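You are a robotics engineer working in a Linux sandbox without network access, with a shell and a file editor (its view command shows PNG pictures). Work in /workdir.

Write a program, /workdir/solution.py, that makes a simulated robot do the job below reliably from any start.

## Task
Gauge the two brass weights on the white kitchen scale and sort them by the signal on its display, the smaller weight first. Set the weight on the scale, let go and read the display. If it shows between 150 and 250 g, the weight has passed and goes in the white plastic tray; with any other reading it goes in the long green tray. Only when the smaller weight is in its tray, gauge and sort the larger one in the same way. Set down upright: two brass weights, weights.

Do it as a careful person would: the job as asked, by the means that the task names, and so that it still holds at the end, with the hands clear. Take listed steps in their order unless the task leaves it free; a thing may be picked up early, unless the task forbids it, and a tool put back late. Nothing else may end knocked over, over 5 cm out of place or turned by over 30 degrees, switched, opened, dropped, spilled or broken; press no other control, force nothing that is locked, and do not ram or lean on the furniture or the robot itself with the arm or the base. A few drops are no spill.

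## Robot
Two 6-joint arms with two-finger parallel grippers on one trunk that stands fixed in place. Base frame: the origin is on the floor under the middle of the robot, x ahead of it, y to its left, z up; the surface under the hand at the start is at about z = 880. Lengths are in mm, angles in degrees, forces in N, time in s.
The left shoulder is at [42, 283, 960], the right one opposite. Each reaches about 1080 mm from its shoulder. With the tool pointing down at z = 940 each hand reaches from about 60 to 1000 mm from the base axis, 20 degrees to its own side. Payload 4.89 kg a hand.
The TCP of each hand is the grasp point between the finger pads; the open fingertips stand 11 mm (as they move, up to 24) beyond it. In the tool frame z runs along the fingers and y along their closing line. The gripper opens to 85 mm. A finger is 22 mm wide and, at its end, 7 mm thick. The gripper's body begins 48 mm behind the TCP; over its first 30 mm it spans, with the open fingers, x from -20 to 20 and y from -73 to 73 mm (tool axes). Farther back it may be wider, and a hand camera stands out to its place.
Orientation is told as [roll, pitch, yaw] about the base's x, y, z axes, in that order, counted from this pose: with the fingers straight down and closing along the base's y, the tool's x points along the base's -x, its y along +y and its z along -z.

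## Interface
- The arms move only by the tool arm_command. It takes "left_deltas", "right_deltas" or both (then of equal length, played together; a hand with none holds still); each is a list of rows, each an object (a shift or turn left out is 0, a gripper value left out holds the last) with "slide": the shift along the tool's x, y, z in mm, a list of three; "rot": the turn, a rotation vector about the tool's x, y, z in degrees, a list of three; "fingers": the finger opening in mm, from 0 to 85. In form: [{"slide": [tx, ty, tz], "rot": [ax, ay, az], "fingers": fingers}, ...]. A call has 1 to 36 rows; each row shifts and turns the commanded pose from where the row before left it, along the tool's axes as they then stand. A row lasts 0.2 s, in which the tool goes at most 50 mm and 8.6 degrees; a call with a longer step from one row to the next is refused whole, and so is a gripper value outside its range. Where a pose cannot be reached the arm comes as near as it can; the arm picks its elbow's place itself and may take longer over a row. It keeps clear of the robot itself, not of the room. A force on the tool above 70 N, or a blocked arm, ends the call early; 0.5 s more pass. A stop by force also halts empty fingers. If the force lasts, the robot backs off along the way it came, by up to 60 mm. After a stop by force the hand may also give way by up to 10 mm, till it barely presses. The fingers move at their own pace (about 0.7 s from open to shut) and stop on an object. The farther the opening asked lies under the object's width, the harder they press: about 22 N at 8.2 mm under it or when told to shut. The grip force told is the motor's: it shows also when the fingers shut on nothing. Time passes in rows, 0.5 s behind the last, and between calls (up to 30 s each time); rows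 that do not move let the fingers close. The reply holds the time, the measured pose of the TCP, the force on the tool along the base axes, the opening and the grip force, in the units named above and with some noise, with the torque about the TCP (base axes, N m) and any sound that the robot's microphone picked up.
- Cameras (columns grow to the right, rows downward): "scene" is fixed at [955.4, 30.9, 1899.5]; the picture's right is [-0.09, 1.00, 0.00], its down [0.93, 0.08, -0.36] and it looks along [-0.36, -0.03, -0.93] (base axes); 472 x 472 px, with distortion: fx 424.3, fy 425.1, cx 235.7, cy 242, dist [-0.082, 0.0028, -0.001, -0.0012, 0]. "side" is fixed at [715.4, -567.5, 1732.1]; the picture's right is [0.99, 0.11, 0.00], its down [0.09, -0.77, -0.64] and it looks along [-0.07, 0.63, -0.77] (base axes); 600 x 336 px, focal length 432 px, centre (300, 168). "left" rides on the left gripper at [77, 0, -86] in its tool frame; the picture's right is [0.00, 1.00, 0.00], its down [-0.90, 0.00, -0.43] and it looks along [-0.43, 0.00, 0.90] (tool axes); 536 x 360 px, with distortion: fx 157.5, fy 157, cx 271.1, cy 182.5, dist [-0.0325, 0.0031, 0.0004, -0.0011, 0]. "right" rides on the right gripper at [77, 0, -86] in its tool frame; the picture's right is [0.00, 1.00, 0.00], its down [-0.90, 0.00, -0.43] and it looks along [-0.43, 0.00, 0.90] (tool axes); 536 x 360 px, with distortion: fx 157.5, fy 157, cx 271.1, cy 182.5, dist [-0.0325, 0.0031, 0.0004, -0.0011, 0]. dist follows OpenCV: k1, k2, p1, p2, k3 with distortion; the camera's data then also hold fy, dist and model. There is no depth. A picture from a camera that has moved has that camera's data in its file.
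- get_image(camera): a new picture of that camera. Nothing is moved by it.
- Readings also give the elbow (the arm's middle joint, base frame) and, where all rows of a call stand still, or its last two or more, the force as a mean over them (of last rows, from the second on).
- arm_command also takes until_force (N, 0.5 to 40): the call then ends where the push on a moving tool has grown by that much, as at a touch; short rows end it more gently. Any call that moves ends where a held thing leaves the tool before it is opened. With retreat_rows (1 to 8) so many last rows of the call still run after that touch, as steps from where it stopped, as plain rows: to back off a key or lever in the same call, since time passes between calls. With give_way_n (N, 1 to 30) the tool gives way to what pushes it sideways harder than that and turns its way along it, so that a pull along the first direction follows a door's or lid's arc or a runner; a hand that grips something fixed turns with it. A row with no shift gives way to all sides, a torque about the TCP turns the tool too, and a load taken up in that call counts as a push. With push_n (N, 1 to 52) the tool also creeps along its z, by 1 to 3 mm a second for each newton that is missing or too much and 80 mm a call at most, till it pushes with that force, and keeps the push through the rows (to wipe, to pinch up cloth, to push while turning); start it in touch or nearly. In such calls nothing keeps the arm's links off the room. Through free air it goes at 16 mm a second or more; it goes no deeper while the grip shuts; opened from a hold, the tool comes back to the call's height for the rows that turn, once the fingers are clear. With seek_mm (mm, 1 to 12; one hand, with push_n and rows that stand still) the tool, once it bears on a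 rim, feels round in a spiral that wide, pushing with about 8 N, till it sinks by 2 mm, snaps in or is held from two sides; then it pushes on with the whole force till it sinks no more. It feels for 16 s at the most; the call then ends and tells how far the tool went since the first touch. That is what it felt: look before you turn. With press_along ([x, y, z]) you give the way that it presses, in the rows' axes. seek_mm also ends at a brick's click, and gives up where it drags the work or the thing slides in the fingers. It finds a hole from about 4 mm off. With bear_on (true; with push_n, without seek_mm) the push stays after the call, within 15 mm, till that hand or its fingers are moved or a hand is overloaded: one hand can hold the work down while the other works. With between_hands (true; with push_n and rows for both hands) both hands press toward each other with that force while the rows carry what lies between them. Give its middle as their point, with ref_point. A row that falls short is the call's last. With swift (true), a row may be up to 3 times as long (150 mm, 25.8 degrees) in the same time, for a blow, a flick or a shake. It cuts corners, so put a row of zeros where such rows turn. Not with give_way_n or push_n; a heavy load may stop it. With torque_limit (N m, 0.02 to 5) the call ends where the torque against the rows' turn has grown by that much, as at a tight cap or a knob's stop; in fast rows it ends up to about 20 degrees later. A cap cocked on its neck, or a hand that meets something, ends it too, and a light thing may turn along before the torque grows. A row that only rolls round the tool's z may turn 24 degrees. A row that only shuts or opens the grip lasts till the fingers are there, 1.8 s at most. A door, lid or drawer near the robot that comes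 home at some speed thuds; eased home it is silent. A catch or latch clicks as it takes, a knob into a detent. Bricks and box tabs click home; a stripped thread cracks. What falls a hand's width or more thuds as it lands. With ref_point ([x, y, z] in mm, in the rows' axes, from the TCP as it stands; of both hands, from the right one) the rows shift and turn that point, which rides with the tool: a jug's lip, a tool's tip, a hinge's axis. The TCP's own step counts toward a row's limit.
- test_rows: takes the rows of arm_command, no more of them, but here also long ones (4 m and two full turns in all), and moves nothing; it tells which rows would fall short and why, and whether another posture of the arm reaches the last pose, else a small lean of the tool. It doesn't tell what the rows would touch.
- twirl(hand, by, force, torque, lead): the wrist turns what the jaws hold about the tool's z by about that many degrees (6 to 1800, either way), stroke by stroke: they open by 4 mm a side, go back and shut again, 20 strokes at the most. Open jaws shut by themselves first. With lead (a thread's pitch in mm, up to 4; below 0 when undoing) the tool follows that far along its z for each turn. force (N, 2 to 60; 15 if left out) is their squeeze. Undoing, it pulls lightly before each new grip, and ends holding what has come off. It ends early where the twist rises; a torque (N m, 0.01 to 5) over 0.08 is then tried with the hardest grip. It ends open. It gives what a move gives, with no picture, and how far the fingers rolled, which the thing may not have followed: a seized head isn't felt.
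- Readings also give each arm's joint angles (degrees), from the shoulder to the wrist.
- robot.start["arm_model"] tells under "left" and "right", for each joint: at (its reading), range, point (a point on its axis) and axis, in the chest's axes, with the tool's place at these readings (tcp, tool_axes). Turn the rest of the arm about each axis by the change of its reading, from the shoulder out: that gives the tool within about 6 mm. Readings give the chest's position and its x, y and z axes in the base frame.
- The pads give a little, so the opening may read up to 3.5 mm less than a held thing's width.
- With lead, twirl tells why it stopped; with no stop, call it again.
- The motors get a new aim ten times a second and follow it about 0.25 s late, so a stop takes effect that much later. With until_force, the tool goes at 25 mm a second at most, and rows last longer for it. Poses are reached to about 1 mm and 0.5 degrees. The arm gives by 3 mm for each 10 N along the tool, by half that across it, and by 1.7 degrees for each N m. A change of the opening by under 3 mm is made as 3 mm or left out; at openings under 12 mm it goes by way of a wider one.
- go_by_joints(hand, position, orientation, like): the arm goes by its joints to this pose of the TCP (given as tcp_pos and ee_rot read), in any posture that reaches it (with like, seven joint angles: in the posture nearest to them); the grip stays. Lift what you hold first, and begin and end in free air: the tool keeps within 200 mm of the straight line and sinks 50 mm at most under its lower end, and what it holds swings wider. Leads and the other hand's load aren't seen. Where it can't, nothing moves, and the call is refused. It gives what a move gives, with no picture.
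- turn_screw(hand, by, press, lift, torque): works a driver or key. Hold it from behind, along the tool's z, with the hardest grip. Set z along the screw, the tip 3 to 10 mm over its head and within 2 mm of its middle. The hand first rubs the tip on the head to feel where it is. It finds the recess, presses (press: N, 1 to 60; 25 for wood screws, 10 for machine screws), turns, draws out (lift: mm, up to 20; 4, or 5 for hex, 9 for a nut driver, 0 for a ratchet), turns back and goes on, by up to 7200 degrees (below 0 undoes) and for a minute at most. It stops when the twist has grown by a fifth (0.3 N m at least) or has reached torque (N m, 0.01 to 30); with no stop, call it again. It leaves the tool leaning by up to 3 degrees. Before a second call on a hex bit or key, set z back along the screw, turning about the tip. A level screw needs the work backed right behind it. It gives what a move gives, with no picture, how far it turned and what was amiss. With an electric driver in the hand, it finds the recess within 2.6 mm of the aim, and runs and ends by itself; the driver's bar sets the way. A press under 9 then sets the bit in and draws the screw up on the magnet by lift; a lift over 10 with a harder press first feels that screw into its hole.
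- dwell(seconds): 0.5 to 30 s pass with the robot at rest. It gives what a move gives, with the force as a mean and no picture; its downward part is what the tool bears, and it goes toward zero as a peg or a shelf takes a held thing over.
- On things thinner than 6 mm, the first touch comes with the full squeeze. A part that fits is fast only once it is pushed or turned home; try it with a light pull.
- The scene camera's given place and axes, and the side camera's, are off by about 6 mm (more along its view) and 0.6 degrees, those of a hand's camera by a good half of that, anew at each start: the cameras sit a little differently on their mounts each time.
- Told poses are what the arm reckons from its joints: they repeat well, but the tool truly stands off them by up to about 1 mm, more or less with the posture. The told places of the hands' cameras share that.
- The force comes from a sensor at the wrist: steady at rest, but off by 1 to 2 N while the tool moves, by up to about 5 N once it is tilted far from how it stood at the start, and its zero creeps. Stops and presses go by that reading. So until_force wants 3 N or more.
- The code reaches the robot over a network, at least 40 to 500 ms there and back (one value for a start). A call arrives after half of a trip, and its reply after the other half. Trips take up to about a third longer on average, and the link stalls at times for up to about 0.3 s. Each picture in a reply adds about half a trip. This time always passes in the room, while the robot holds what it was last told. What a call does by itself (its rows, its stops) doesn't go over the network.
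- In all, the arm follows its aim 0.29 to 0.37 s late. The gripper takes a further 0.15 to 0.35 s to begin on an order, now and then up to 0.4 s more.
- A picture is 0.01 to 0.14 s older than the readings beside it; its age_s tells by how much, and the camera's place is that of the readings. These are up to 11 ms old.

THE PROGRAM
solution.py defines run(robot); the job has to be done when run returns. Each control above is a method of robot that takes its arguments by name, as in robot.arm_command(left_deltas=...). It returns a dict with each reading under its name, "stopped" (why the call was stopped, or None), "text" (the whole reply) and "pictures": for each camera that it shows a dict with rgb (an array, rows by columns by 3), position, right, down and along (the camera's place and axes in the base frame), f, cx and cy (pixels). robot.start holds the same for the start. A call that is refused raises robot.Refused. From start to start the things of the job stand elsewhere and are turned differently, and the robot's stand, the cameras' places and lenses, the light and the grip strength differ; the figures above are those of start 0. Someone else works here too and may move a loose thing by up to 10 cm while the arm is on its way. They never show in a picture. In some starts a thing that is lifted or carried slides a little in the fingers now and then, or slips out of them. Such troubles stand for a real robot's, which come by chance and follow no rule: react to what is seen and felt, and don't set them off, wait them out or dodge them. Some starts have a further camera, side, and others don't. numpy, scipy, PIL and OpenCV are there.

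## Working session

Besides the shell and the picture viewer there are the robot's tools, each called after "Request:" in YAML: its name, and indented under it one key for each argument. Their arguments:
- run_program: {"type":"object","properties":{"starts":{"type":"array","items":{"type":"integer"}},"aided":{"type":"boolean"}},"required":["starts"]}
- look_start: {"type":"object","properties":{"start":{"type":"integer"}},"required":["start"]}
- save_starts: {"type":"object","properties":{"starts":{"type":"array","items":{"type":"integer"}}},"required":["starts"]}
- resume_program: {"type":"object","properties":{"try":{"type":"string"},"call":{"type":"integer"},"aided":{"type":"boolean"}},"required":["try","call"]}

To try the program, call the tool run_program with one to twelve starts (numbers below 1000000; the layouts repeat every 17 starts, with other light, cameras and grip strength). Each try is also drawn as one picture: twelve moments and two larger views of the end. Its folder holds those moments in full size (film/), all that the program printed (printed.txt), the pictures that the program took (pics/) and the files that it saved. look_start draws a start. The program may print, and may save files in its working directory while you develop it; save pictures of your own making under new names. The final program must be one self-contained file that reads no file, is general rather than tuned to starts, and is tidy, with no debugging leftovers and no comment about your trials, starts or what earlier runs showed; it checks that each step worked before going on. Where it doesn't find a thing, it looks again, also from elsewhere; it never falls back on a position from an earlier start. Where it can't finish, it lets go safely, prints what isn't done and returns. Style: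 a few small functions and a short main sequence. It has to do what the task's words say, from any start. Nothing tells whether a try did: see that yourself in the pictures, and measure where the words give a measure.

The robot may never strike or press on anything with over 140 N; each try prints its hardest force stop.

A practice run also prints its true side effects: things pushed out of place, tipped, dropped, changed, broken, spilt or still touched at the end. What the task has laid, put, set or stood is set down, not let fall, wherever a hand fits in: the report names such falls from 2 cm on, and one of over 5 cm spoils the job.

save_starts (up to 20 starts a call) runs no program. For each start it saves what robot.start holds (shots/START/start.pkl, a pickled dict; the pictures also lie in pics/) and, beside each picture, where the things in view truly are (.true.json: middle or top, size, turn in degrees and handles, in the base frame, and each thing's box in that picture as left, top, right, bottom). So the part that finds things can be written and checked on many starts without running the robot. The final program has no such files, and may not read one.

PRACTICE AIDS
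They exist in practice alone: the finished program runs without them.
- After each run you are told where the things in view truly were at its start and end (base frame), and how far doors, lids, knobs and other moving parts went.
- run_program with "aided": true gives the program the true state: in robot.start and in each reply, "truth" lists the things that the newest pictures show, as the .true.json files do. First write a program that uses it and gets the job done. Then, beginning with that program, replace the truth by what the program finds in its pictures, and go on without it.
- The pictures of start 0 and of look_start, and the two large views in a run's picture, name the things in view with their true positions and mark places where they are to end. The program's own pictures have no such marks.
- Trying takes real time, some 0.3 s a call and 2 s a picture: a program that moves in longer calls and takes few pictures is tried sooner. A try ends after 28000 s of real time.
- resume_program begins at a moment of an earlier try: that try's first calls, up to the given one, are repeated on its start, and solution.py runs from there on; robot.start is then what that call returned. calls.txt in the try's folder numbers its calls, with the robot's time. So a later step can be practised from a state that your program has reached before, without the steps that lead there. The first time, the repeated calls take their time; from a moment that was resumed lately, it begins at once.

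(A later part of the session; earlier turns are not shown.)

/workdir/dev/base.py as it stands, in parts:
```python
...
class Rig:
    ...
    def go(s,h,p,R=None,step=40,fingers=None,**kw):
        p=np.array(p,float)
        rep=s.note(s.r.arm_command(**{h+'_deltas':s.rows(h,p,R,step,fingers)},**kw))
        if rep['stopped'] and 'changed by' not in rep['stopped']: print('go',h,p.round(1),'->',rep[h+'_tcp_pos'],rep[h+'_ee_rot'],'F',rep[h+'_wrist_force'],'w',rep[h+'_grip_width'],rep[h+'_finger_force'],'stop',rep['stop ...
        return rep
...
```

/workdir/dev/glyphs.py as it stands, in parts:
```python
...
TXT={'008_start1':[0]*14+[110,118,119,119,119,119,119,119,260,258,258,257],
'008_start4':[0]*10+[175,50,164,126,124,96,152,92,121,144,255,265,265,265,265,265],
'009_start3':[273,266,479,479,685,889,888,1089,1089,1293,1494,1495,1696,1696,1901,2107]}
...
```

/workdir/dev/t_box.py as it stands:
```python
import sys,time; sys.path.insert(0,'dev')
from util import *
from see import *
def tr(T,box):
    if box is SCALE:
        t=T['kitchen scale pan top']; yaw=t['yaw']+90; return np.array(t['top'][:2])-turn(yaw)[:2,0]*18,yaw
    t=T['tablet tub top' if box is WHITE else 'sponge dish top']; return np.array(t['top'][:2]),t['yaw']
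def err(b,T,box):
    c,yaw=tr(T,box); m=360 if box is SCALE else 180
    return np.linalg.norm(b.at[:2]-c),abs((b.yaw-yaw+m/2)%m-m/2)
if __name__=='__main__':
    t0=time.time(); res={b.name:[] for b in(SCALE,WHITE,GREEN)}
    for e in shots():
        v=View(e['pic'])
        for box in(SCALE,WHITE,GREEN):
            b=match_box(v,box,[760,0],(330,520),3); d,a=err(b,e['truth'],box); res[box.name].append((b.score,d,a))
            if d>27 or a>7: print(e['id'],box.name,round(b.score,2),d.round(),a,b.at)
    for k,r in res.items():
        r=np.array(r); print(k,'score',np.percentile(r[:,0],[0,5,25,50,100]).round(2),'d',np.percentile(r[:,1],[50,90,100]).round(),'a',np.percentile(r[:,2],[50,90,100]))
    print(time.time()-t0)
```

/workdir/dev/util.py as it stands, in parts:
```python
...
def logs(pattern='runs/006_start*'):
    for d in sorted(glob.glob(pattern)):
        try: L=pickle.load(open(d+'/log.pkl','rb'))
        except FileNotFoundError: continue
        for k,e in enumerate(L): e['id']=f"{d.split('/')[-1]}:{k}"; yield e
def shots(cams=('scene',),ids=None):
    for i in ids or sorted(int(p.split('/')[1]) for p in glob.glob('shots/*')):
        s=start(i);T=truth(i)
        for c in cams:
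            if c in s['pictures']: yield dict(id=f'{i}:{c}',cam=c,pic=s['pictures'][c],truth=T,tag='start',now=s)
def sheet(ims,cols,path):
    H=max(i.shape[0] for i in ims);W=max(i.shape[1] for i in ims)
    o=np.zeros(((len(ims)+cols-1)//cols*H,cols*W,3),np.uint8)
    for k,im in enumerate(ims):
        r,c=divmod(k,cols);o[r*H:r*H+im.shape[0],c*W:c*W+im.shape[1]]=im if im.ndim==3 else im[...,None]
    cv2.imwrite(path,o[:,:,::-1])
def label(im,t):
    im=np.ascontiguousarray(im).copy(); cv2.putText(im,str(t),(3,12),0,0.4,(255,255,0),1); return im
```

Create /workdir/dev/main.py:
```python
"""Gauges two brass weights on a kitchen scale and sorts each into a tray by its reading.

Lengths are in mm and angles in degrees, in the base frame unless said otherwise.
"""
import re
from collections import namedtuple

import cv2
import numpy as np
from scipy.spatial.transform import Rotation

Thing = namedtuple("Thing", "name length width height floor corner least_score")
Place = namedtuple("Place", "at yaw score lying")  # at: under the thing's middle, on its support
Pose = namedtuple("Pose", "at yaw tilt")  # tilt: how far the fingers point ahead, away from the camera
Hold = namedtuple("Hold", "hand weight foot tilt")  # foot: in the tool frame; tilt: sets the weight upright

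SCALE = Thing("kitchen scale", 220, 170, 18, 18, 16, 0.32)
WHITE = Thing("white tray", 200, 140, 40, 4, 16, 0.22)
GREEN = Thing("green tray", 300, 150, 14, 4, 16, 0.2)
SMALL = Thing("smaller weight", 31, 31, 45, None, 15.5, 0.62)
LARGE = Thing("larger weight", 42, 42, 61, None, 21, 0.62)
BOXES, WEIGHTS = (SCALE, WHITE, GREEN), (SMALL, LARGE)
PASS_FROM, PASS_TO = 150, 250

# Parts of the scale, from its middle: x runs from the display to the pan.
PAN_X, PAN, PANEL_X, PANEL, BUTTON_Y = 18, (146, 140), -86, (24, 61), -55
# Outlines of a weight's body and knob, as (radius / width, level / height).
PROFILE = ((0.5, 0), (0.5, 0.64), (0.19, 0.71)), ((0.19, 0.79), (0.3, 0.885), (0.145, 1))
SIGNS = "0123456789g-"
FONT = """
...+###+.....+##+.....+####+....++###+.......+##...+######+....+###+...########...++###+....+###++......................
..######+...+###+....+######+..+######+.....+###...+#######...######+.+########+.+##+###+..+######+.....................
.###..###..#####+....###..###..##+..+##.....####...##+.......+##..+##.......+##..##+..+##..##+..###.....................
.##+..+##..+..##+....++...+##..++...+##....##+##...##+.......##+............##+..##+..+##.+##...+##...+###+##+..........
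.##+...##.....##+.........###.......+##...+#+.##...##++#++...##..++........+##...###..+##.+##....##+.###++###+..........
.##....##+....##+........+##+.....+###....##..##+..#######+.+#######+.....+##.....######...##+..+##++##+..+##+..........
.##....##+....##+.......+##+.....+###+...+#+..##+..##+++###.+###++###.....##+.....######+..########++##....##+...+####+.
.##....##.....##+......###+........+###.+##...##+........##++##+..+##+...+##+....##+..+##...+###+##++##....##+...+####+.
.##+..+##.....##+.....###+...........##+##########.......##+.##....##+...###....+##....##+.......##.+##....##+..........
.##+..+##.....##+....+##......+##....##++++++####+.##...+##+.##+..+##+...##+....+##....##+.++...+##.+##+...##+..........
.+##++##+...++###++.+###+++++..###++###.......##+..###++###..+##++###....##+.....##+..+##..###++##+..###++###+..........
..+####+...########++########+.+######+.......##+..+######....+#####+...+##+.....+######+...#####+....####+##+..........
....+++....++++++++..++++++++....++++.........++.....++++.......+++......++........++++......+++........+..##+..........
.....................................................................................................+++...##+..........
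.....................................................................................................+##++###...........
......................................................................................................+####+............
"""

UP = np.array([0.0, 0.0, 1.0])
COUNTER = 880.0
WHOLE_COUNTER, NEARBY = (np.array([750, 0, COUNTER]), (330, 560)), (140, 140)
TRAVEL_LEVEL, LOOK_LEVEL = COUNTER + 130, COUNTER + 170
BASES = {"left": np.array([60, 420, 0]), "right": np.array([60, -420, 0])}
RESTS = {"left": Pose(np.array([380, 400, 1150]), 0, 0), "right": Pose(np.array([380, -400, 1150]), 0, 0)}
OPEN, FINGER_PLAY = 85, 26
EASY_REACH = 840  # from an arm's base, with the fingers straight down
KNOB_DROP = 45  # how much lower a weight hangs that has slid down to its knob
TRIES = 8


class Setback(Exception):
    """A step that did not work out."""


# Geometry

def turn(yaw):
    return Rotation.from_euler("z", yaw, degrees=True).as_matrix()


def wrap(angle, period=360):
    return (angle + period / 2) % period - period / 2


def ramp(value, low, high):
    return np.clip((value - low) / (high - low), 0, 1)


def outside(x, y, length, width, corner=0):
    """Signed distance to the outline of a centred rectangle with round corners."""
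    dx, dy = np.abs(x) - length / 2 + corner, np.abs(y) - width / 2 + corner
    return np.hypot(np.maximum(dx, 0), np.maximum(dy, 0)) + np.minimum(np.maximum(dx, dy), 0) - corner


def beside(thing, place, points):
    """Signed level distance from points to a thing's outline."""
    local = (points - place.at) @ turn(place.yaw)
    return outside(local[..., 0], local[..., 1], thing.length, thing.width, thing.corner)


def grid(centre, half_x, half_y, step):
    x, y = (np.arange(-(half // step), half // step + 1) * step for half in (half_x, half_y))
    return np.stack(np.broadcast_arrays(x[:, None], y[None, :], 0.0), -1) + centre


def tool_axes(yaw, tilt, roll=0):
    return Rotation.from_euler("xyz", [roll, -tilt, yaw], degrees=True).as_matrix() * [-1, 1, -1]


def raised(pose, level):
    return pose._replace(at=np.append(pose.at[:2], max(pose.at[2], level)))


# Seeing

class View:
    """A picture with its camera model and its white-balanced colour maps."""

    def __init__(self, picture, on_hand):
        self.eye = np.array(picture["position"], float)
        self.axes = np.array([picture[key] for key in ("right", "down", "along")], float)
        self.focal = np.array([picture["f"], picture.get("fy", picture["f"])])
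        self.centre = np.array([picture["cx"], picture["cy"]])
        self.dist = np.array(picture.get("dist", np.zeros(5)), float)
        self.grey = np.float32(picture["rgb"]).mean(2)
        log = np.log(cv2.GaussianBlur(np.float32(picture["rgb"]), (0, 0), 0.6) + 4)
        self.light = log.mean(2)
        bright = self.light >= np.percentile(self.light, 65)
        log -= np.median((log - self.light[..., None])[bright], 0)
        red, yellow = log[..., 0] - log[..., 1], log[..., 1] - log[..., 2]
        self.yellow = yellow - 1.5 * red
        self.green = ramp(self.yellow, 0.12, 0.28) * ramp(red, 0.12, 0.04)
        self.warmth = red + yellow
        self.golden = ramp(red, -0.01, 0.05) * ramp(np.exp(log[..., 0]) - np.exp(log[..., 2]), 4, 10)
        self.clear = np.ones_like(red)
        if on_hand:
            gripper = (self.light < np.median(self.light[bright]) - 1.5) | (self.warmth * self.golden > 0.9)
            gripper[:int(self.centre[1]) - 5] = False
            self.clear[cv2.dilate(np.uint8(gripper), np.ones((7, 7))) > 0] = 0

    def project(self, points):
        local = (points - self.eye) @ self.axes.T
        x, y = np.moveaxis(np.clip(local[..., :2] / np.maximum(local[..., 2:], 1), -2.5, 2.5), -1, 0)
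        k1, k2, p1, p2, k3 = self.dist
        r = x * x + y * y
        gain = 1 + r * (k1 + r * (k2 + r * k3))
        bent = [x * gain + 2 * p1 * x * y + p2 * (r + 2 * x * x), y * gain + 2 * p2 * x * y + p1 * (r + 2 * y * y)]
        return np.stack(bent, -1) * self.focal + self.centre

    def sample(self, layer, points):
        return cv2.remap(np.float32(layer), np.float32(self.project(points)), None, cv2.INTER_LINEAR)

    def brass(self, points, step):
        """How much each of a grid of points looks like brass: golden, and warmer than its surroundings."""
        warmth = self.sample(self.warmth, points)
        around = cv2.medianBlur(np.uint8(np.clip(warmth * 100 + 100, 0, 255)), 2 * round(60 / step) + 1) / 100 - 1
        brass = ramp(warmth - around, 0.12, 0.4) * self.sample(self.golden, points)
        return cv2.morphologyEx(brass, cv2.MORPH_CLOSE, np.ones((2 * round(3 / step) + 1,) * 2))


def correlate(layer, pattern):
    return cv2.matchTemplate(np.float32(layer), np.float32(pattern), cv2.TM_CCORR)


def peak(score):
    return np.array(np.unravel_index(score.argmax(), score.shape))


def edge_directions(light, step, faint):
    slope = np.array(np.gradient(cv2.GaussianBlur(light, (0, 0), 0.7), step))
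    return slope / np.sqrt((slope ** 2).sum(0) + faint ** 2)


def shadow(eye, parts, middle, step):
    """Convex parts as seen from eye, cast on the plane z = const through middle, on a grid of 121 by 121."""
    shape = np.zeros((121, 121), np.uint8)
    for corners in parts:
        rays = corners - eye
        cast = (eye - middle + rays * (middle[2] - eye[2]) / rays[:, 2:])[:, 1::-1] / step + 60
        cv2.fillConvexPoly(shape, cv2.convexHull(np.int32(cast * 16)), 1, shift=4)
    return shape


def mount_error(view, tcp, axes, opening):
    """How far a hand's camera sits from its told place (tool frame), by where it sees the open fingertips."""
    eye, seen = (view.eye - tcp) @ axes, []
    for side in (-1, 1):
        tip = np.array([0, side * opening / 2, 11])
        pad = tip + np.array([[x, side * y, z] for x in (-11, 11) for y in (0, 6) for z in (0, -25)])
        outline = -np.array(np.gradient(cv2.GaussianBlur(np.float32(shadow(eye, [pad], tip, 0.5)), (0, 0), 0.8)))
        outline *= (outline[1] * side < -0.02) | (outline[1] * side < 0.02) & (outline[0] > 0)
        points = grid(tip, 44, 44, 0.5)
        edges = edge_directions(view.sample(view.light, tcp + points @ axes.T), 0.5, 0.3)
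        score = sum(map(correlate, edges, outline)) / np.hypot(*outline).sum()
        if score.max() < 0.6:
            return None
        seen.append(points[tuple(peak(score) + 60)])
    return 11 * UP - eye - (np.mean(seen, 0) - eye) * opening / np.linalg.norm(seen[1] - seen[0])


def box_pattern(box, x, y, step):
    """How a box looks from above, as weights on the maps of edges, of green and of what is in sight."""
    def filled(distance):
        return ramp(distance, step / 2, -step / 2)

    def edge(distance):
        return filled(distance) / np.hypot(*np.gradient(filled(distance))).sum()

    def band(low, distance, high):
        strip = filled(distance - high) - filled(distance - low)
        return strip / strip.sum()

    rim = outside(x, y, box.length, box.width, box.corner)
    if box is WHITE:
        edges, green = edge(rim + 6) - 0.35 * edge(rim - 2), -0.5 * band(-99, rim, -14)
    elif box is GREEN:
        edges, green = 0.5 * edge(rim), 0.7 * (band(-20, rim, 0) - band(2, rim, 20))
    else:
        panel = outside(x - PANEL_X, y, *PANEL)
        button = np.hypot(x - PANEL_X, y - BUTTON_Y) - 9
        edges = 0.2 * edge(panel) + 0.25 * edge(button) - 0.35 * edge(rim + 1)
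        green = 0.4 * (band(-99, panel, 0) - band(2, panel, 18) - band(-99, rim, -8))
    return edges, green, -0.4 * band(-8, rim, 2)


def match_box(view, box, centre, reach, step=2.5):
    """The best place for a box within reach of centre."""
    size = np.hypot(box.length, box.width) / 2 + 20
    points = grid([*centre[:2], COUNTER + box.height], reach[0] + size, reach[1] + size, step)
    seen = cv2.erode(view.sample(view.clear, points), np.ones((3, 3)))
    light = view.sample(view.light, points)
    if box is WHITE:
        light = cv2.morphologyEx(light, cv2.MORPH_CLOSE, np.ones((3, 3)))
    slope = edge_directions(light, step, 0.025) * seen
    layers = np.gradient(slope[0], axis=0) + np.gradient(slope[1], axis=1), view.sample(view.green, points) * seen, seen
    patch, places = grid(np.zeros(3), size, size, step), []
    for yaw in np.arange(-180 if box is SCALE else 0, 180, 2.5):
        local = patch @ turn(yaw)
        score = sum(map(correlate, layers, box_pattern(box, local[..., 0], local[..., 1], step)))
        places.append(Place(points[tuple(peak(score) + len(patch) // 2)] - box.height * UP, yaw, score.max(), False))
    return max(places, key=lambda place: place.score)


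def weight_parts(weight, middle, axis):
    angles = np.linspace(0, 2 * np.pi, 24, endpoint=False)
    ring = np.column_stack([np.cos(angles), np.sin(angles)]) @ np.linalg.svd(axis[None])[2][1:]
    return [np.vstack([middle + axis * weight.height * (level - 0.5) + ring * (weight.width * radius - 1)
                       for radius, level in part]) for part in PROFILE]


def fit_weight(view, weight, spot, lying):
    """Slides a weight's silhouette over the brass around spot; a lying one has its knob toward its yaw."""
    rise = UP * (weight.width if lying else weight.height) / 2
    for slack in (20, 4):
        points = grid(spot + rise, 60 + slack, 60 + slack, 1)
        brass, places = view.brass(points, 1), []
        for yaw in range(-175, 180, 10) if lying else [0]:
            parts = weight_parts(weight, spot + rise, turn(yaw)[:, 0] if lying else UP)
            shape = shadow(view.eye, parts, spot + rise, 1)
            halo = cv2.dilate(shape, np.ones((21, 21))) - shape
            overlap = correlate(brass, shape) / (shape.sum() + correlate(brass, halo))
            places.append(Place(points[tuple(peak(overlap) + 60)] - rise, yaw, overlap.max() - 0.06 * lying, lying))
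        best = max(places, key=lambda place: place.score)
        spot = best.at
    return best


def match_weights(view, known, centre, reach):
    """The places of the weights within reach of centre: each brass patch is the weight that fits it best."""
    points = grid([*centre[:2], COUNTER + 30], *reach, 3)
    brass = view.brass(points, 3)
    patches = cv2.GaussianBlur(brass, (0, 0), 3.5)
    yellow = cv2.GaussianBlur(brass * view.sample(view.yellow, points), (0, 0), 3.5)
    fits = []
    for spot in points[(patches > 0.35) & (patches == cv2.dilate(patches, np.ones((13, 13)))) & (yellow > 0.1)]:
        floors = [box.floor for box in BOXES if box in known and beside(box, known[box], spot) < 5]
        spot[2] = COUNTER + max(floors, default=0)
        guesses = [(weight, fit_weight(view, weight, spot, lying)) for weight in WEIGHTS for lying in (False, True)]
        fits.append(max(guesses, key=lambda fit: fit[1].score))
    return dict(sorted(fits, key=lambda fit: fit[1].score))


def read_sign(view, scale, offset, pitch):
    """The score and the name of the sign that fits best at this offset from the middle of the display."""
    font = np.float32([["#+.".index(dot) for dot in row] for row in FONT.split()])
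    font = cv2.GaussianBlur(cv2.resize(font, None, fx=3, fy=3), (0, 0), 1.2)
    points = grid([-PANEL_X, offset, SCALE.height], 0.8 * pitch + 3.5, 0.5 * pitch + 3.5, pitch / 30)
    patch = view.sample(view.grey, scale.at + points @ turn(scale.yaw + 180).T)
    return max((cv2.matchTemplate(patch, glyph, cv2.TM_CCOEFF_NORMED).max(), sign)
               for glyph, sign in zip(np.hsplit(font, len(SIGNS)), SIGNS))


def read_display(view, scale):
    """The grams on the display, or None unless all signs are plain. The text is centred and shrunk to fit."""
    readings = [(0.75, None)]
    for digits in range(1, 5):
        pitch = min(12.2, 52 / (digits + 1.6))
        offsets = (np.append(np.arange(digits), digits + 0.55) - (digits + 0.6) / 2) * pitch
        scores, signs = zip(*(read_sign(view, scale, offset, pitch) for offset in offsets))
        if re.fullmatch(r"(0|-?[1-9]\d*)g", "".join(signs)):
            readings.append((min(scores), int("".join(signs[:-1]))))
    return max(readings, key=lambda reading: reading[0])[1]


# The robot

class Cell:
    """The robot with its newest readings, and the places where the things were last seen."""

    def __init__(self, robot):
        self.robot, self.readings, self.known = robot, robot.start, {}
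        self.mount_errors = {hand: [] for hand in BASES}

    def pose(self, hand):
        _, pitch, yaw = self.readings[f"{hand}_ee_rot"]
        return Pose(np.array(self.readings[f"{hand}_tcp_pos"], float), yaw, -pitch)

    def axes(self, hand):
        roll, pitch, yaw = self.readings[f"{hand}_ee_rot"]
        return tool_axes(yaw, -pitch, roll)

    def opening(self, hand):
        return self.readings[f"{hand}_grip_width"]

    def holds(self, hand):
        return self.opening(hand) > 8 and self.readings[f"{hand}_finger_force"] > 5

    def load(self, hand):
        """Rests for a moment, and tells the downward force on the hand."""
        self.readings = self.robot.dwell(seconds=1)
        return -self.readings[f"{hand}_wrist_force"][2]

    def command(self, hand, rows, **guard):
        self.readings = self.robot.arm_command(**{f"{hand}_deltas": rows}, **guard)
        return not self.readings["stopped"]

    def grip(self, hand, opening):
        if abs(self.opening(hand) - opening) > 3:
            self.command(hand, [{"fingers": opening}])

    def move(self, hand, goal, step=45, **guard):
        """Moves a hand straight to a pose; tells whether it got there without being stopped."""
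        for _ in range(4):
            here = self.pose(hand)
            way, swing = goal.at - here.at, np.subtract(goal[1:], here[1:])
            if np.linalg.norm(way) < 2 and np.linalg.norm(swing) < 1.5:
                return True
            count = int(max(np.linalg.norm(way) / step, np.linalg.norm(swing) / 7)) + 1
            axes = [self.axes(hand)] + [tool_axes(*(here[1:] + swing * (k + 1) / count)) for k in range(count)]
            rows = [{"slide": (way / count @ old).tolist(),
                     "rot": Rotation.from_matrix(old.T @ new).as_rotvec(degrees=True).tolist()}
                    for old, new in zip(axes, axes[1:])]
            if not self.command(hand, rows[:36], **guard):
                return False
        return np.linalg.norm(goal.at - self.pose(hand).at) < 5

    def view(self, camera):
        view = View(self.robot.get_image(camera=camera)["pictures"][camera], camera in BASES)
        if camera in BASES and self.opening(camera) > OPEN - 3:
            error = mount_error(view, self.pose(camera).at, self.axes(camera), self.opening(camera))
            self.mount_errors[camera] += [] if error is None else [error]
        if self.mount_errors.get(camera):
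            view.eye += self.axes(camera) @ np.median(self.mount_errors[camera], 0)
        return view


def travel(cell, hand, goal, opening=OPEN):
    """Takes an empty hand up, across and down to a pose, once the other hand is out of the way."""
    other = "left" if hand == "right" else "right"
    for mover, end, width in ((other, RESTS[other], OPEN), (hand, goal, opening)):
        cell.move(mover, raised(cell.pose(mover), TRAVEL_LEVEL))
        cell.grip(mover, width)
        if not (cell.move(mover, raised(end, TRAVEL_LEVEL)) and cell.move(mover, end)):
            raise Setback(f"the {mover} hand did not get to its place")


def withdraw(cell):
    lower = min(BASES, key=lambda hand: cell.pose(hand).at[2])
    travel(cell, "left" if lower == "right" else "right", RESTS["left" if lower == "right" else "right"])


# Planning

def span(hand, *points):
    return max(np.linalg.norm((point - BASES[hand])[:2]) for point in points)


def bearing(hand, point):
    return np.degrees(np.arctan2(*(point - BASES[hand])[1::-1]))


def nearest_hand(*points):
    return min(BASES, key=lambda hand: span(hand, *points))


def lean(distance):
    """The tilt that lets a hand work this far from its arm's base."""
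    return float(np.clip((distance - EASY_REACH) / 4.2, 0, 30))


def vantage(hand, point):
    """A pose that looks down on a point from one side, which tells a standing weight from a lying one."""
    distance, yaw = min(span(hand, point), 920), bearing(hand, point)
    at = BASES[hand] + turn(yaw) @ [distance, -np.sign(BASES[hand][1]) * 70, LOOK_LEVEL]
    return Pose(at, yaw, max(lean(distance + 30), 12))


def hand_outline(weight):
    """Points on the fingers, shut and opened round a weight, the gripper's body and the camera (tool frame)."""
    shut, wide = weight.width / 2, (weight.width + FINGER_PLAY) / 2
    corners = [(11, shut + 7, 23.5), (11, wide + 8, 19), (11, wide + 15, 0), (14, wide + 25, -25), (20, 73, -48)]
    fingers = [(sx * x, sy * y, z) for x, y, z in corners for sx in (-1, 1) for sy in (-1, 1)]
    return np.array(fingers + [(x, y, -76) for x in (55, 95) for y in (-22, 22)])


def merit(known, hand, weight, pose, level):
    """How good a pose is for handling a weight at this level: clear of other things, and within reach."""
    points, gap = pose.at + hand_outline(weight) @ tool_axes(pose.yaw, pose.tilt).T, 15
    for thing, place in known.items():
        top = place.at[2] + thing.height
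        if thing is not weight and top > level + 2:
            aside = beside(thing, place, points)
            aside = np.abs(aside + 4) - 4 if thing in (WHITE, GREEN) else aside
            gap = min(gap, np.maximum(aside, 3 * (points[:, 2] - top)).min())
    wrist = pose.at - 260 * tool_axes(pose.yaw, pose.tilt)[:, 2]
    return gap - 0.3 * max(span(hand, wrist) - EASY_REACH, 0)


def plan_grasp(known, hand, weight, tilt):
    """The pose that takes a weight across its axis, with the fingertips just clear of its support."""
    place = known[weight]
    if place.lying:
        ahead = -turn(place.yaw)[:, 0]
        body = place.at + ahead * 0.08 * weight.height
        return Pose(body + 30 * UP - ahead * (30 - weight.width / 2) * np.tan(np.radians(30)), wrap(place.yaw + 180), 30)
    height = 6 + 23.5 * np.cos(np.radians(tilt)) + 11 * np.sin(np.radians(tilt))
    options = []
    for swing in range(-90, 91, 10):
        for lift in (0, 7, 14):
            yaw = bearing(hand, place.at) + swing
            pose = Pose(place.at + UP * (height + lift) - turn(yaw)[:, 0] * 8 * np.sin(np.radians(tilt)), yaw, tilt)
            options.append((merit(known, hand, weight, pose, place.at[2]) - 0.03 * abs(swing) - 0.6 * lift, pose))
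    return max(options, key=lambda option: option[0])[1]


def plan_release(known, hold, box):
    """The pose that stands a held weight on the scale's pan, or as near a tray's middle as there is room."""
    place, options = known[box], []
    offsets = [[PAN_X, 0, box.floor]] if box is SCALE else grid(UP * box.floor, box.length / 2 - 40, 20, 20)
    for offset in np.reshape(offsets, (-1, 3)):
        spot = place.at + turn(place.yaw) @ offset
        crowding = sum(max(hold.weight.width / 2 + 10 - beside(other, known[other], spot), 0)
                       for other in WEIGHTS if other is not hold.weight)
        for swing in range(-90, 91, 15):
            yaw = np.clip(wrap(bearing(hold.hand, spot) + swing + 180 * (hold.tilt < 0)), -175, 175)
            pose = Pose(spot - tool_axes(yaw, hold.tilt) @ hold.foot, yaw, hold.tilt)
            cost = crowding + 0.03 * abs(swing) + 0.05 * np.linalg.norm(offset[:2])
            options.append((merit(known, hold.hand, hold.weight, pose, spot[2]) - cost, pose))
    return max(options, key=lambda option: option[0])[1]


def stands_in(known, weight, box):
    x, y, _ = (known[weight].at - known[box].at) @ turn(known[box].yaw)
    inside = -outside(x - PAN_X, y, *PAN) if box is SCALE else -beside(box, known[box], known[weight].at)
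    return inside > weight.width / 2 + 5 and not known[weight].lying


# Finding

def notice(cell, view, thing, centre, reach=NEARBY):
    """Looks for a thing in a view and notes its place; tells whether it was seen."""
    if thing in BOXES:
        places = {thing: match_box(view, thing, centre, reach)}
    else:
        places = match_weights(view, cell.known, centre, reach)
    seen = {other: place for other, place in places.items() if place.score >= other.least_score}
    cell.known.update(seen)
    return thing in seen


def overview(cell):
    """Draws both arms back and notes what the scene camera shows; returns the things it saw."""
    withdraw(cell)
    view = cell.view("scene")
    return [thing for thing in BOXES + WEIGHTS if notice(cell, view, thing, *WHOLE_COUNTER)]


def clues(cell, thing):
    """Where a thing may be: at its last place, or where the scene camera or a hand along the counter sees it."""
    if thing in cell.known:
        yield cell.known[thing].at
    if thing in overview(cell):
        yield cell.known[thing].at
    for tilt in (15, 40):
        for hand, y in (("left", 360), ("left", 120), ("right", -120), ("right", -360)):
            travel(cell, hand, Pose(np.array([560 + 2 * tilt, y, LOOK_LEVEL + 60]), 0, tilt))
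            if notice(cell, cell.view(hand), thing, *WHOLE_COUNTER):
                yield cell.known[thing].at


def find(cell, thing, *also_reach):
    """Sees a thing from near with the hand that best reaches it and these points; returns that hand."""
    for clue in clues(cell, thing):
        hand = nearest_hand(clue, *also_reach)
        travel(cell, hand, vantage(hand, clue))
        view = cell.view(hand)
        for box in BOXES:
            if thing in WEIGHTS and beside(box, cell.known[box], clue) < 100:
                notice(cell, view, box, cell.known[box].at)
        if notice(cell, view, thing, clue):
            return hand
    raise Setback(f"the {thing.name} was not found")


def survey(cell):
    seen = overview(cell)
    for thing in BOXES + WEIGHTS:
        if thing in BOXES or thing not in seen:
            find(cell, thing)


# Handling

def drift(cell, hand, weight, limit):
    """Looks at a weight again, and tells how far it is from where it was last seen."""
    before = cell.known[weight]
    if notice(cell, cell.view(hand), weight, before.at) and cell.known[weight].lying == before.lying:
        shift = cell.known[weight].at - before.at
        if np.linalg.norm(shift) < limit:
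            return shift
    raise Setback(f"the {weight.name} is no longer where it was")


def pick(cell, hand, weight, grasp):
    """Shuts a hand on a weight, after a look from just above it and one from beside it."""
    above = cell.known[weight].at[2] + weight.height + 35
    travel(cell, hand, raised(grasp, above), weight.width + FINGER_PLAY)
    grasp = grasp._replace(at=grasp.at + drift(cell, hand, weight, 15))
    place = cell.known[weight]
    if not (cell.move(hand, raised(grasp, above)) and cell.move(hand, grasp, step=5, until_force=6)):
        raise Setback(f"the fingers did not get round the {weight.name}")
    drift(cell, hand, weight, 7)
    cell.grip(hand, 0)
    if not cell.holds(hand) or abs(cell.opening(hand) - weight.width) > 4:
        cell.grip(hand, weight.width + FINGER_PLAY)
        raise Setback(f"the fingers did not shut on the {weight.name}")
    foot = place.at + (UP * weight.width - turn(place.yaw)[:, 0] * weight.height) / 2 * place.lying
    return Hold(hand, weight, (foot - cell.pose(hand).at) @ cell.axes(hand), grasp.tilt - 90 * place.lying)


def carry(cell, hold, goal, extra=0):
    """Takes a held weight to above a pose, so high that it would clear everything even if it slid to its knob."""
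    hand, path = hold.hand, np.linspace(cell.pose(hold.hand).at, goal.at, 30)
    tops = [place.at[2] + thing.height for thing, place in cell.known.items()
            if thing is not hold.weight and beside(thing, place, path).min() < 50]
    level = max(tops + [COUNTER + SCALE.height]) + KNOB_DROP + extra - (tool_axes(0, hold.tilt) @ hold.foot)[2]
    for _ in range(4):
        slid = KNOB_DROP * (cell.opening(hand) < hold.weight.width - 5)
        there = (cell.move(hand, raised(cell.pose(hand), level + slid), step=15)
                 and cell.move(hand, raised(goal, level + slid), step=25))
        cell.load(hand)
        if not cell.holds(hand):
            cell.known[hold.weight] = Place(np.append(cell.pose(hand).at[:2], COUNTER), 0, 0, False)
            raise Setback(f"the {hold.weight.name} slipped out of the fingers")
        if there:
            return
    raise Setback(f"the {hold.weight.name} could not be carried on")


def bring(cell, hold, box):
    """Carries a weight over a box until that is seen to be still in its place; returns the pose for letting go."""
    for extra in (0, 30, 30, 70, 70):
        before, release = cell.known[box], plan_release(cell.known, hold, box)
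        carry(cell, hold, release, extra)
        place = match_box(cell.view(hold.hand), box, before.at, NEARBY)
        if np.linalg.norm(place.at - before.at) < 15 and abs(wrap(place.yaw - before.yaw, 180)) < 8:
            return release
        if place.score >= box.least_score:
            cell.known[box] = place
    raise Setback(f"the {box.name} is no longer where it was")


def set_down(cell, hand, level):
    """Lowers a hand until what it holds is borne from below, near this level at the lowest, and lets go."""
    hanging, above = cell.load(hand), cell.pose(hand)
    for _ in range(4):
        cell.move(hand, above._replace(at=np.append(above.at[:2], level - 8)), step=2.5, until_force=4)
        if cell.load(hand) < hanging - 1.2 or not cell.holds(hand):
            return cell.grip(hand, min(max(cell.opening(hand), SMALL.width) + FINGER_PLAY, OPEN))
    raise Setback("the weight met no support")


def transfer(cell, hand, weight, box):
    """Moves a weight into a box; where that fails with the weight still in the hand, it is put back."""
    origin = cell.known[weight].at
    tilt = lean(span(hand, origin, cell.known[box].at))
    hold = pick(cell, hand, weight, plan_grasp(cell.known, hand, weight, tilt))
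    release = Pose(origin - tool_axes(cell.pose(hand).yaw, hold.tilt) @ hold.foot, cell.pose(hand).yaw, hold.tilt)
    try:
        release = bring(cell, hold, box)
    finally:
        if cell.holds(hand):
            carry(cell, hold, release)
            set_down(cell, hand, release.at[2])
            cell.known[weight] = Place(release.at + tool_axes(*release[1:]) @ hold.foot, 0, 0, False)


def deliver(cell, weight, box):
    """Sets a weight down in a box and sees that it stands there. One that lies is first stood up on the scale."""
    for _ in range(TRIES):
        try:
            hand = find(cell, weight, cell.known[box].at)
            transfer(cell, hand, weight, SCALE if cell.known[weight].lying else box)
            hand = find(cell, weight, cell.pose(hand).at)
            if stands_in(cell.known, weight, box):
                return hand
        except Setback as setback:
            print(f"Setback: {setback}.")
            if any(map(cell.holds, BASES)):
                raise
    raise Setback(f"the {weight.name} could not be stood in place on the {box.name}")


def gauge(cell, weight):
    """Sets a weight on the scale and returns the grams that two looks at the display agree on."""
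    for _ in range(3):
        hand, readings = deliver(cell, weight, SCALE), []
        for offset in ((0, 0, 108), (-15, 0, 108), (-15, 35, 108), (-15, -35, 108), (-45, 0, 108), (15, 0, 130)):
            scale = cell.known[SCALE]
            at = scale.at + turn(scale.yaw) @ offset
            travel(cell, hand, Pose(at, np.clip(scale.yaw, -175, 175), lean(span(hand, at))))
            view = cell.view(hand)
            if notice(cell, view, SCALE, scale.at) and notice(cell, view, weight, at):
                if [other for other in WEIGHTS if stands_in(cell.known, other, SCALE)] != [weight]:
                    break
                grams = read_display(view, cell.known[SCALE])
                if grams is not None and grams in readings:
                    return grams
                readings.append(grams)
    raise Setback(f"the display could not be read with the {weight.name} alone on the scale")


def check(cell, trays):
    """Takes a last look with the hands clear, and puts back a weight that has left its tray."""
    seen = overview(cell)
    for weight, tray in trays.items():
        if not (weight in seen and tray in seen and stands_in(cell.known, weight, tray)):
            find(cell, tray)
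            find(cell, weight)
            if not stands_in(cell.known, weight, tray):
                deliver(cell, weight, tray)
    withdraw(cell)


def give_up(cell):
    """Sets down what a hand still holds and draws the arms back."""
    try:
        for hand in filter(cell.holds, BASES):
            set_down(cell, hand, COUNTER + 25)
        withdraw(cell)
    except (Setback, cell.robot.Refused) as trouble:
        print(f"The hands are not clear: {trouble}.")


def run(robot):
    cell, trays = Cell(robot), {}
    try:
        survey(cell)
        for weight in WEIGHTS:
            grams = gauge(cell, weight)
            tray = WHITE if PASS_FROM <= grams <= PASS_TO else GREEN
            deliver(cell, weight, tray)
            trays[weight] = tray
            print(f"The {weight.name} read {grams} g and stands in the {tray.name}.")
        check(cell, trays)
    except (Setback, robot.Refused) as trouble:
        undone = [f"sorting the {weight.name}" for weight in WEIGHTS if weight not in trays] or ["the last check"]
        print(f"Not done: {' and '.join(undone)}; {trouble}.")
        give_up(cell)
```

```text
New file created successfully at /workdir/dev/main.py
```

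```bash
cd /workdir; cat > dev/u.py <<'EOF'
import sys,time; sys.path.insert(0,'dev')
from util import *
from main import *
import main
from multiprocessing import Pool
cv2.setNumThreads(1)
NAME={SMALL:'two hundred gram weight',LARGE:'five hundred gram weight'}
def true_known(T):
    K={}
    if 'kitchen scale pan top' in T:
        t=T['kitchen scale pan top']; yaw=t['yaw']+90; K[SCALE]=Place(np.array([*t['top'][:2],880.])-turn(yaw)[:,0]*18,yaw,1,False)
    for b,n in((WHITE,'tablet tub top'),(GREEN,'sponge dish top')):
        if n in T: K[b]=Place(np.array([*T[n]['top'][:2],880.]),T[n]['yaw'],1,False)
    for w,n in NAME.items():
        if n in T: K[w]=Place(np.array([*T[n]['centre'][:2],T[n]['foot_top_z'][0]]),0,1,T[n]['tilt']>45)
    return K
def view_of(e):
    h=e['cam']; v=View(e['pic'],h in BASES)
    return v
def pc(a,q=(0,5,50,95,100)): return np.percentile(a,q).round(2)
EOF
cat > dev/t_read.py <<'EOF'
from u import *
from glyphs import TXT
import re
def detail(v,scale,n):
    digits=len(str(n)); pitch=min(12.2,52/(digits+1.6)); offs=(np.append(np.arange(digits),digits+0.55)-(digits+0.6)/2)*pitch
    return [(s,round(float(c),2)) for c,s in (read_sign(v,scale,o,pitch) for o in offs)]
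def one(a):
    e,n=a; v=view_of(e); K=true_known(e['truth']); s=match_box(v,SCALE,K[SCALE].at,(30,30))
    return e['id'],n,read_display(v,s),round(float(s.score),2),detail(v,s,n)
src=[(e,200 if 'two' in e['tag'] else 500) for e in logs() if e['tag'].startswith('read')]
seen=set()
for e in logs('runs/00[89]*'):
    d,k=e['id'].split(':'); n=TXT[d][int(k)]
    if (d,n) not in seen: src.append((e,n)); seen.add((d,n))
with Pool(2) as p:
    for r in p.map(one,src): print(r[0],r[1],r[2],'OK' if r[1]==r[2] else 'BAD',r[3],*[f'{s}:{c}' for s,c in r[4]])
EOF
python dev/t_read.py
```

```text
006_start1:11 200 200 OK 0.55 2:0.97 0:0.95 0:0.96 g:0.95
006_start1:32 500 500 OK 0.55 5:0.95 0:0.95 0:0.96 g:0.96
006_start2:11 200 200 OK 0.43 2:0.91 0:0.92 0:0.93 g:0.94
006_start2:43 500 500 OK 0.46 5:0.92 0:0.91 0:0.91 g:0.93
006_start3:11 200 200 OK 0.61 2:0.97 0:0.96 0:0.96 g:0.96
006_start3:32 500 500 OK 0.6 5:0.97 0:0.96 0:0.96 g:0.97
006_start4:11 200 200 OK 0.48 2:0.96 0:0.96 0:0.97 g:0.97
006_start4:34 500 500 OK 0.5 5:0.96 0:0.95 0:0.96 g:0.97
006_start5:13 200 200 OK 0.61 2:0.96 0:0.96 0:0.97 g:0.97
006_start5:34 500 500 OK 0.56 5:0.96 0:0.96 0:0.96 g:0.97
006_start6:11 200 200 OK 0.64 2:0.95 0:0.94 0:0.94 g:0.96
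006_start6:34 500 500 OK 0.63 5:0.95 0:0.93 0:0.95 g:0.95
006_start7:11 200 200 OK 0.58 2:0.96 0:0.96 0:0.96 g:0.97
006_start7:32 500 500 OK 0.6 5:0.95 0:0.95 0:0.96 g:0.96
006_start8:11 200 200 OK 0.63 2:0.97 0:0.97 0:0.96 g:0.97
006_start8:32 500 500 OK 0.63 5:0.97 0:0.97 0:0.97 g:0.97
008_start1:0 0 0 OK 0.55 0:0.93 g:0.89
008_start1:14 110 110 OK 0.55 1:0.94 1:0.95 0:0.93 g:0.91
008_start1:15 118 118 OK 0.55 1:0.94 1:0.95 8:0.95 g:0.91
008_start1:16 119 119 OK 0.54 1:0.94 1:0.95 9:0.95 g:0.91
008_start1:22 260 260 OK 0.54 2:0.94 6:0.95 0:0.93 g:0.91
008_start1:23 258 258 OK 0.55 2:0.94 5:0.93 8:0.95 g:0.91
008_start1:25 257 257 OK 0.54 2:0.94 5:0.93 7:0.97 g:0.91
008_start4:0 0 0 OK 0.45 0:0.96 g:0.93
008_start4:10 175 175 OK 0.44 1:0.94 7:0.96 5:0.95 g:0.94
008_start4:11 50 50 OK 0.43 5:0.96 0:0.96 g:0.93
008_start4:12 164 164 OK 0.44 1:0.94 6:0.95 4:0.95 g:0.94
008_start4:13 126 126 OK 0.45 1:0.94 2:0.94 6:0.95 g:0.93
008_start4:14 124 124 OK 0.44 1:0.94 2:0.93 4:0.95 g:0.94
008_start4:15 96 96 OK 0.43 9:0.96 6:0.96 g:0.93
008_start4:16 152 152 OK 0.44 1:0.94 5:0.94 2:0.94 g:0.94
008_start4:17 92 92 OK 0.44 9:0.96 2:0.93 g:0.93
008_start4:18 121 121 OK 0.43 1:0.94 2:0.93 1:0.94 g:0.93
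008_start4:19 144 144 OK 0.45 1:0.94 4:0.94 4:0.95 g:0.94
008_start4:20 255 255 OK 0.44 2:0.94 5:0.95 5:0.95 g:0.93
008_start4:21 265 265 OK 0.43 2:0.95 6:0.95 5:0.96 g:0.93
009_start3:0 273 273 OK 0.61 2:0.96 7:0.97 3:0.95 g:0.95
009_start3:1 266 266 OK 0.6 2:0.96 6:0.95 6:0.95 g:0.95
009_start3:2 479 479 OK 0.61 4:0.96 7:0.97 9:0.96 g:0.95
009_start3:4 685 685 OK 0.61 6:0.95 8:0.95 5:0.94 g:0.95
009_start3:5 889 889 OK 0.6 8:0.96 8:0.95 9:0.96 g:0.95
009_start3:6 888 888 OK 0.61 8:0.96 8:0.95 8:0.94 g:0.95
009_start3:7 1089 1089 OK 0.61 1:0.96 0:0.95 8:0.96 9:0.97 g:0.95
009_start3:9 1293 1293 OK 0.61 1:0.96 2:0.97 9:0.96 3:0.95 g:0.95
009_start3:10 1494 1494 OK 0.61 1:0.96 4:0.97 9:0.97 4:0.97 g:0.95
009_start3:11 1495 1495 OK 0.61 1:0.95 4:0.97 9:0.97 5:0.96 g:0.95
009_start3:12 1696 1696 OK 0.61 1:0.95 6:0.96 9:0.97 6:0.96 g:0.95
009_start3:14 1901 1901 OK 0.61 1:0.95 9:0.96 0:0.95 1:0.97 g:0.95
009_start3:15 2107 2107 OK 0.6 2:0.96 1:0.96 0:0.96 7:0.98 g:0.95
```

```bash
cd /workdir; cat > dev/t_w2.py <<'EOF'
from u import *
def one(e):
    v=view_of(e); K=true_known(e['truth']); hand=e['cam'] in BASES
    if hand:
        tw=[w for w in NAME if NAME[w] in e['tag']][0]; centre,reach=K[tw].at,NEARBY
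    else: centre,reach=WHOLE_COUNTER
    points=grid([*centre[:2],COUNTER+30],*reach,3); brass=v.brass(points,3); patches=cv2.GaussianBlur(brass,(0,0),3.5); yellow=cv2.GaussianBlur(brass*v.sample(v.yellow,points),(0,0),3.5)
    m=(patches>0.35)&(patches==cv2.dilate(patches,np.ones((13,13)))); out=[]
    for spot,yl in zip(points[m],yellow[m]):
        w=min(WEIGHTS,key=lambda w:np.linalg.norm(K[w].at[:2]-spot[:2])); d=np.linalg.norm(K[w].at[:2]-spot[:2])
        spot[2]=K[w].at[2] if d<45 else COUNTER
        s={(ww,l):fit_weight(v,ww,spot,l).score for ww in WEIGHTS for l in ((False,True) if d<45 or yl>0.03 else (False,))}
        if d<45:
            if hand and w is not tw: continue
            out.append(('T',e['id'],yl,s[w,False],s[w,False]-s[w,True],s[w,False]-max(x for k,x in s.items() if k[0] is not w),w.name))
        else: out.append(('F',e['id'],yl,max(s.values()),*spot[:2]))
    return out
for name,src in(('scene',list(shots())),('hand',[e for e in logs() if e['tag'].startswith(('hover','around'))])):
    with Pool(2) as p: R=sum(p.map(one,src),[])
    T=[r for r in R if r[0]=='T'];F=[r for r in R if r[0]=='F']; A=np.array([r[2:6] for r in T])
    print(name,len(src),len(T),'yellow',pc(A[:,0]),'score',pc(A[:,1]),'vs lying',pc(A[:,2]),'vs other',pc(A[:,3]))
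    for k in(2,4,5): print('  low',k,[(r[1],r[6][0],round(float(r[k]),2)) for r in sorted(T,key=lambda r:r[k])[:6]])
    print(' false',len(F),pc([r[2] for r in F]),[(r[1],*np.round(r[2:],2).tolist()) for r in sorted([r for r in F if r[3]>0.55],key=lambda r:-r[2])[:14]])
EOF
time python dev/t_w2.py
```

```text
scene 77 154 yellow [-0.02  0.24  0.45  0.66  0.71] score [0.67 0.79 0.89 0.93 0.94] vs lying [0.04 0.09 0.19 0.25 0.31] vs other [-0.01  0.15  0.29  0.37  0.41]
  low 2 [('53:scene', 's', -0.02), ('2:scene', 's', 0.07), ('70:scene', 's', 0.11), ('20:scene', 's', 0.15), ('3:scene', 's', 0.18), ('31:scene', 's', 0.19)]
  low 4 [('74:scene', 's', 0.04), ('75:scene', 's', 0.06), ('4:scene', 's', 0.08), ('58:scene', 's', 0.08), ('17:scene', 's', 0.08), ('41:scene', 's', 0.08)]
  low 5 [('4:scene', 'l', -0.01), ('75:scene', 's', 0.05), ('22:scene', 'l', 0.07), ('58:scene', 's', 0.07), ('41:scene', 's', 0.09), ('74:scene', 's', 0.09)]
 false 555 [-0.99 -0.39 -0.01  0.15  0.52] [('52:scene', 0.52, 0.62, 1080.0, -114.0), ('43:scene', 0.35, 0.73, 1080.0, -6.0), ('49:scene', 0.31, 0.58, 1080.0, -189.0), ('31:scene', 0.29, 0.68, 1080.0, -141.0), ('70:scene', 0.25, 0.66, 1080.0, 447.0), ('58:scene', 0.25, 0.65, 1080.0, -150.0), ('33:scene', 0.21, 0.65, 1080.0, -120.0), ('68:scene', 0.21, 0.57, 1059.0, 252.0), ('16:scene', 0.18, 0.62, 1050.0, 219.0), ('14:scene', 0.17, 0.66, 1080.0, -141.0), ('71:scene', 0.16, 0.58, 1050.0, 363.0), ('54:scene', 0.16, 0.6, 1005.0, 417.0), ('58:scene', 0.16, 0.64, 1071.0, 93.0), ('67:scene', 0.15, 0.6, 1080.0, -120.0)]
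hand 105 104 yellow [-0.    0.21  0.46  0.66  0.77] score [0.7  0.8  0.9  0.95 0.96] vs lying [-0.01  0.05  0.14  0.21  0.24] vs other [0.08 0.21 0.36 0.45 0.48]
  low 2 [('006_start7:24', 'l', -0.0), ('006_start7:3', 's', 0.11), ('006_start7:35', 'l', 0.13), ('006_start5:26', 'l', 0.15), ('006_start2:3', 's', 0.18), ('006_start6:26', 'l', 0.21)]
  low 4 [('006_start2:24', 'l', -0.01), ('006_start3:35', 'l', 0.01), ('006_start3:2', 's', 0.02), ('006_start2:14', 's', 0.04), ('006_start2:33', 'l', 0.04), ('006_start6:16', 's', 0.05)]
  low 5 [('006_start2:24', 'l', 0.08), ('006_start3:35', 'l', 0.12), ('006_start2:33', 'l', 0.12), ('006_start2:23', 'l', 0.17), ('006_start6:37', 'l', 0.19), ('006_start3:35', 'l', 0.21)]
 false 134 [-0.12 -0.05  0.    0.31  0.77] [('006_start8:14', 0.77, 0.69, 600.0, -213.0), ('006_start8:35', 0.72, 0.75, 789.0, -63.0), ('006_start2:46', 0.63, 0.79, 809.0, 82.0), ('006_start3:35', 0.45, 0.66, 749.0, -28.0), ('006_start2:13', 0.36, 0.9, 600.0, -46.0), ('006_start5:25', 0.1, 0.6, 390.0, -258.0), ('006_start5:25', 0.09, 0.56, 390.0, -327.0), ('006_start5:24', 0.08, 0.56, 390.0, -315.0), ('006_start5:1', 0.07, 0.62, 398.0, 336.0), ('006_start5:26', 0.07, 0.65, 405.0, -399.0), ('006_start1:35', 0.07, 0.68, 763.0, -111.0), ('006_start5:24', 0.07, 0.63, 390.0, -252.0), ('006_start8:22', 0.06, 0.59, 476.0, -252.0), ('006_start5:26', 0.06, 0.65, 372.0, -246.0)]
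real	1m23.258s
user	2m33.874s
sys	0m0.870s
```

```bash
cd /workdir; cat > dev/t8.py <<'EOF'
from u import *
ids=['006_start7:24','006_start7:3','006_start8:14','006_start8:35','006_start2:46','006_start2:13','006_start2:24','006_start3:35','006_start5:25']
E={e['id']:e for e in logs() if e['id'] in ids}
sheet([label(E[i]['pic']['rgb'],i+E[i]['tag'])[:300,60:476] for i in ids],3,'dev/m1.png')
EOF
python dev/t8.py
```

```text
(no output)
```

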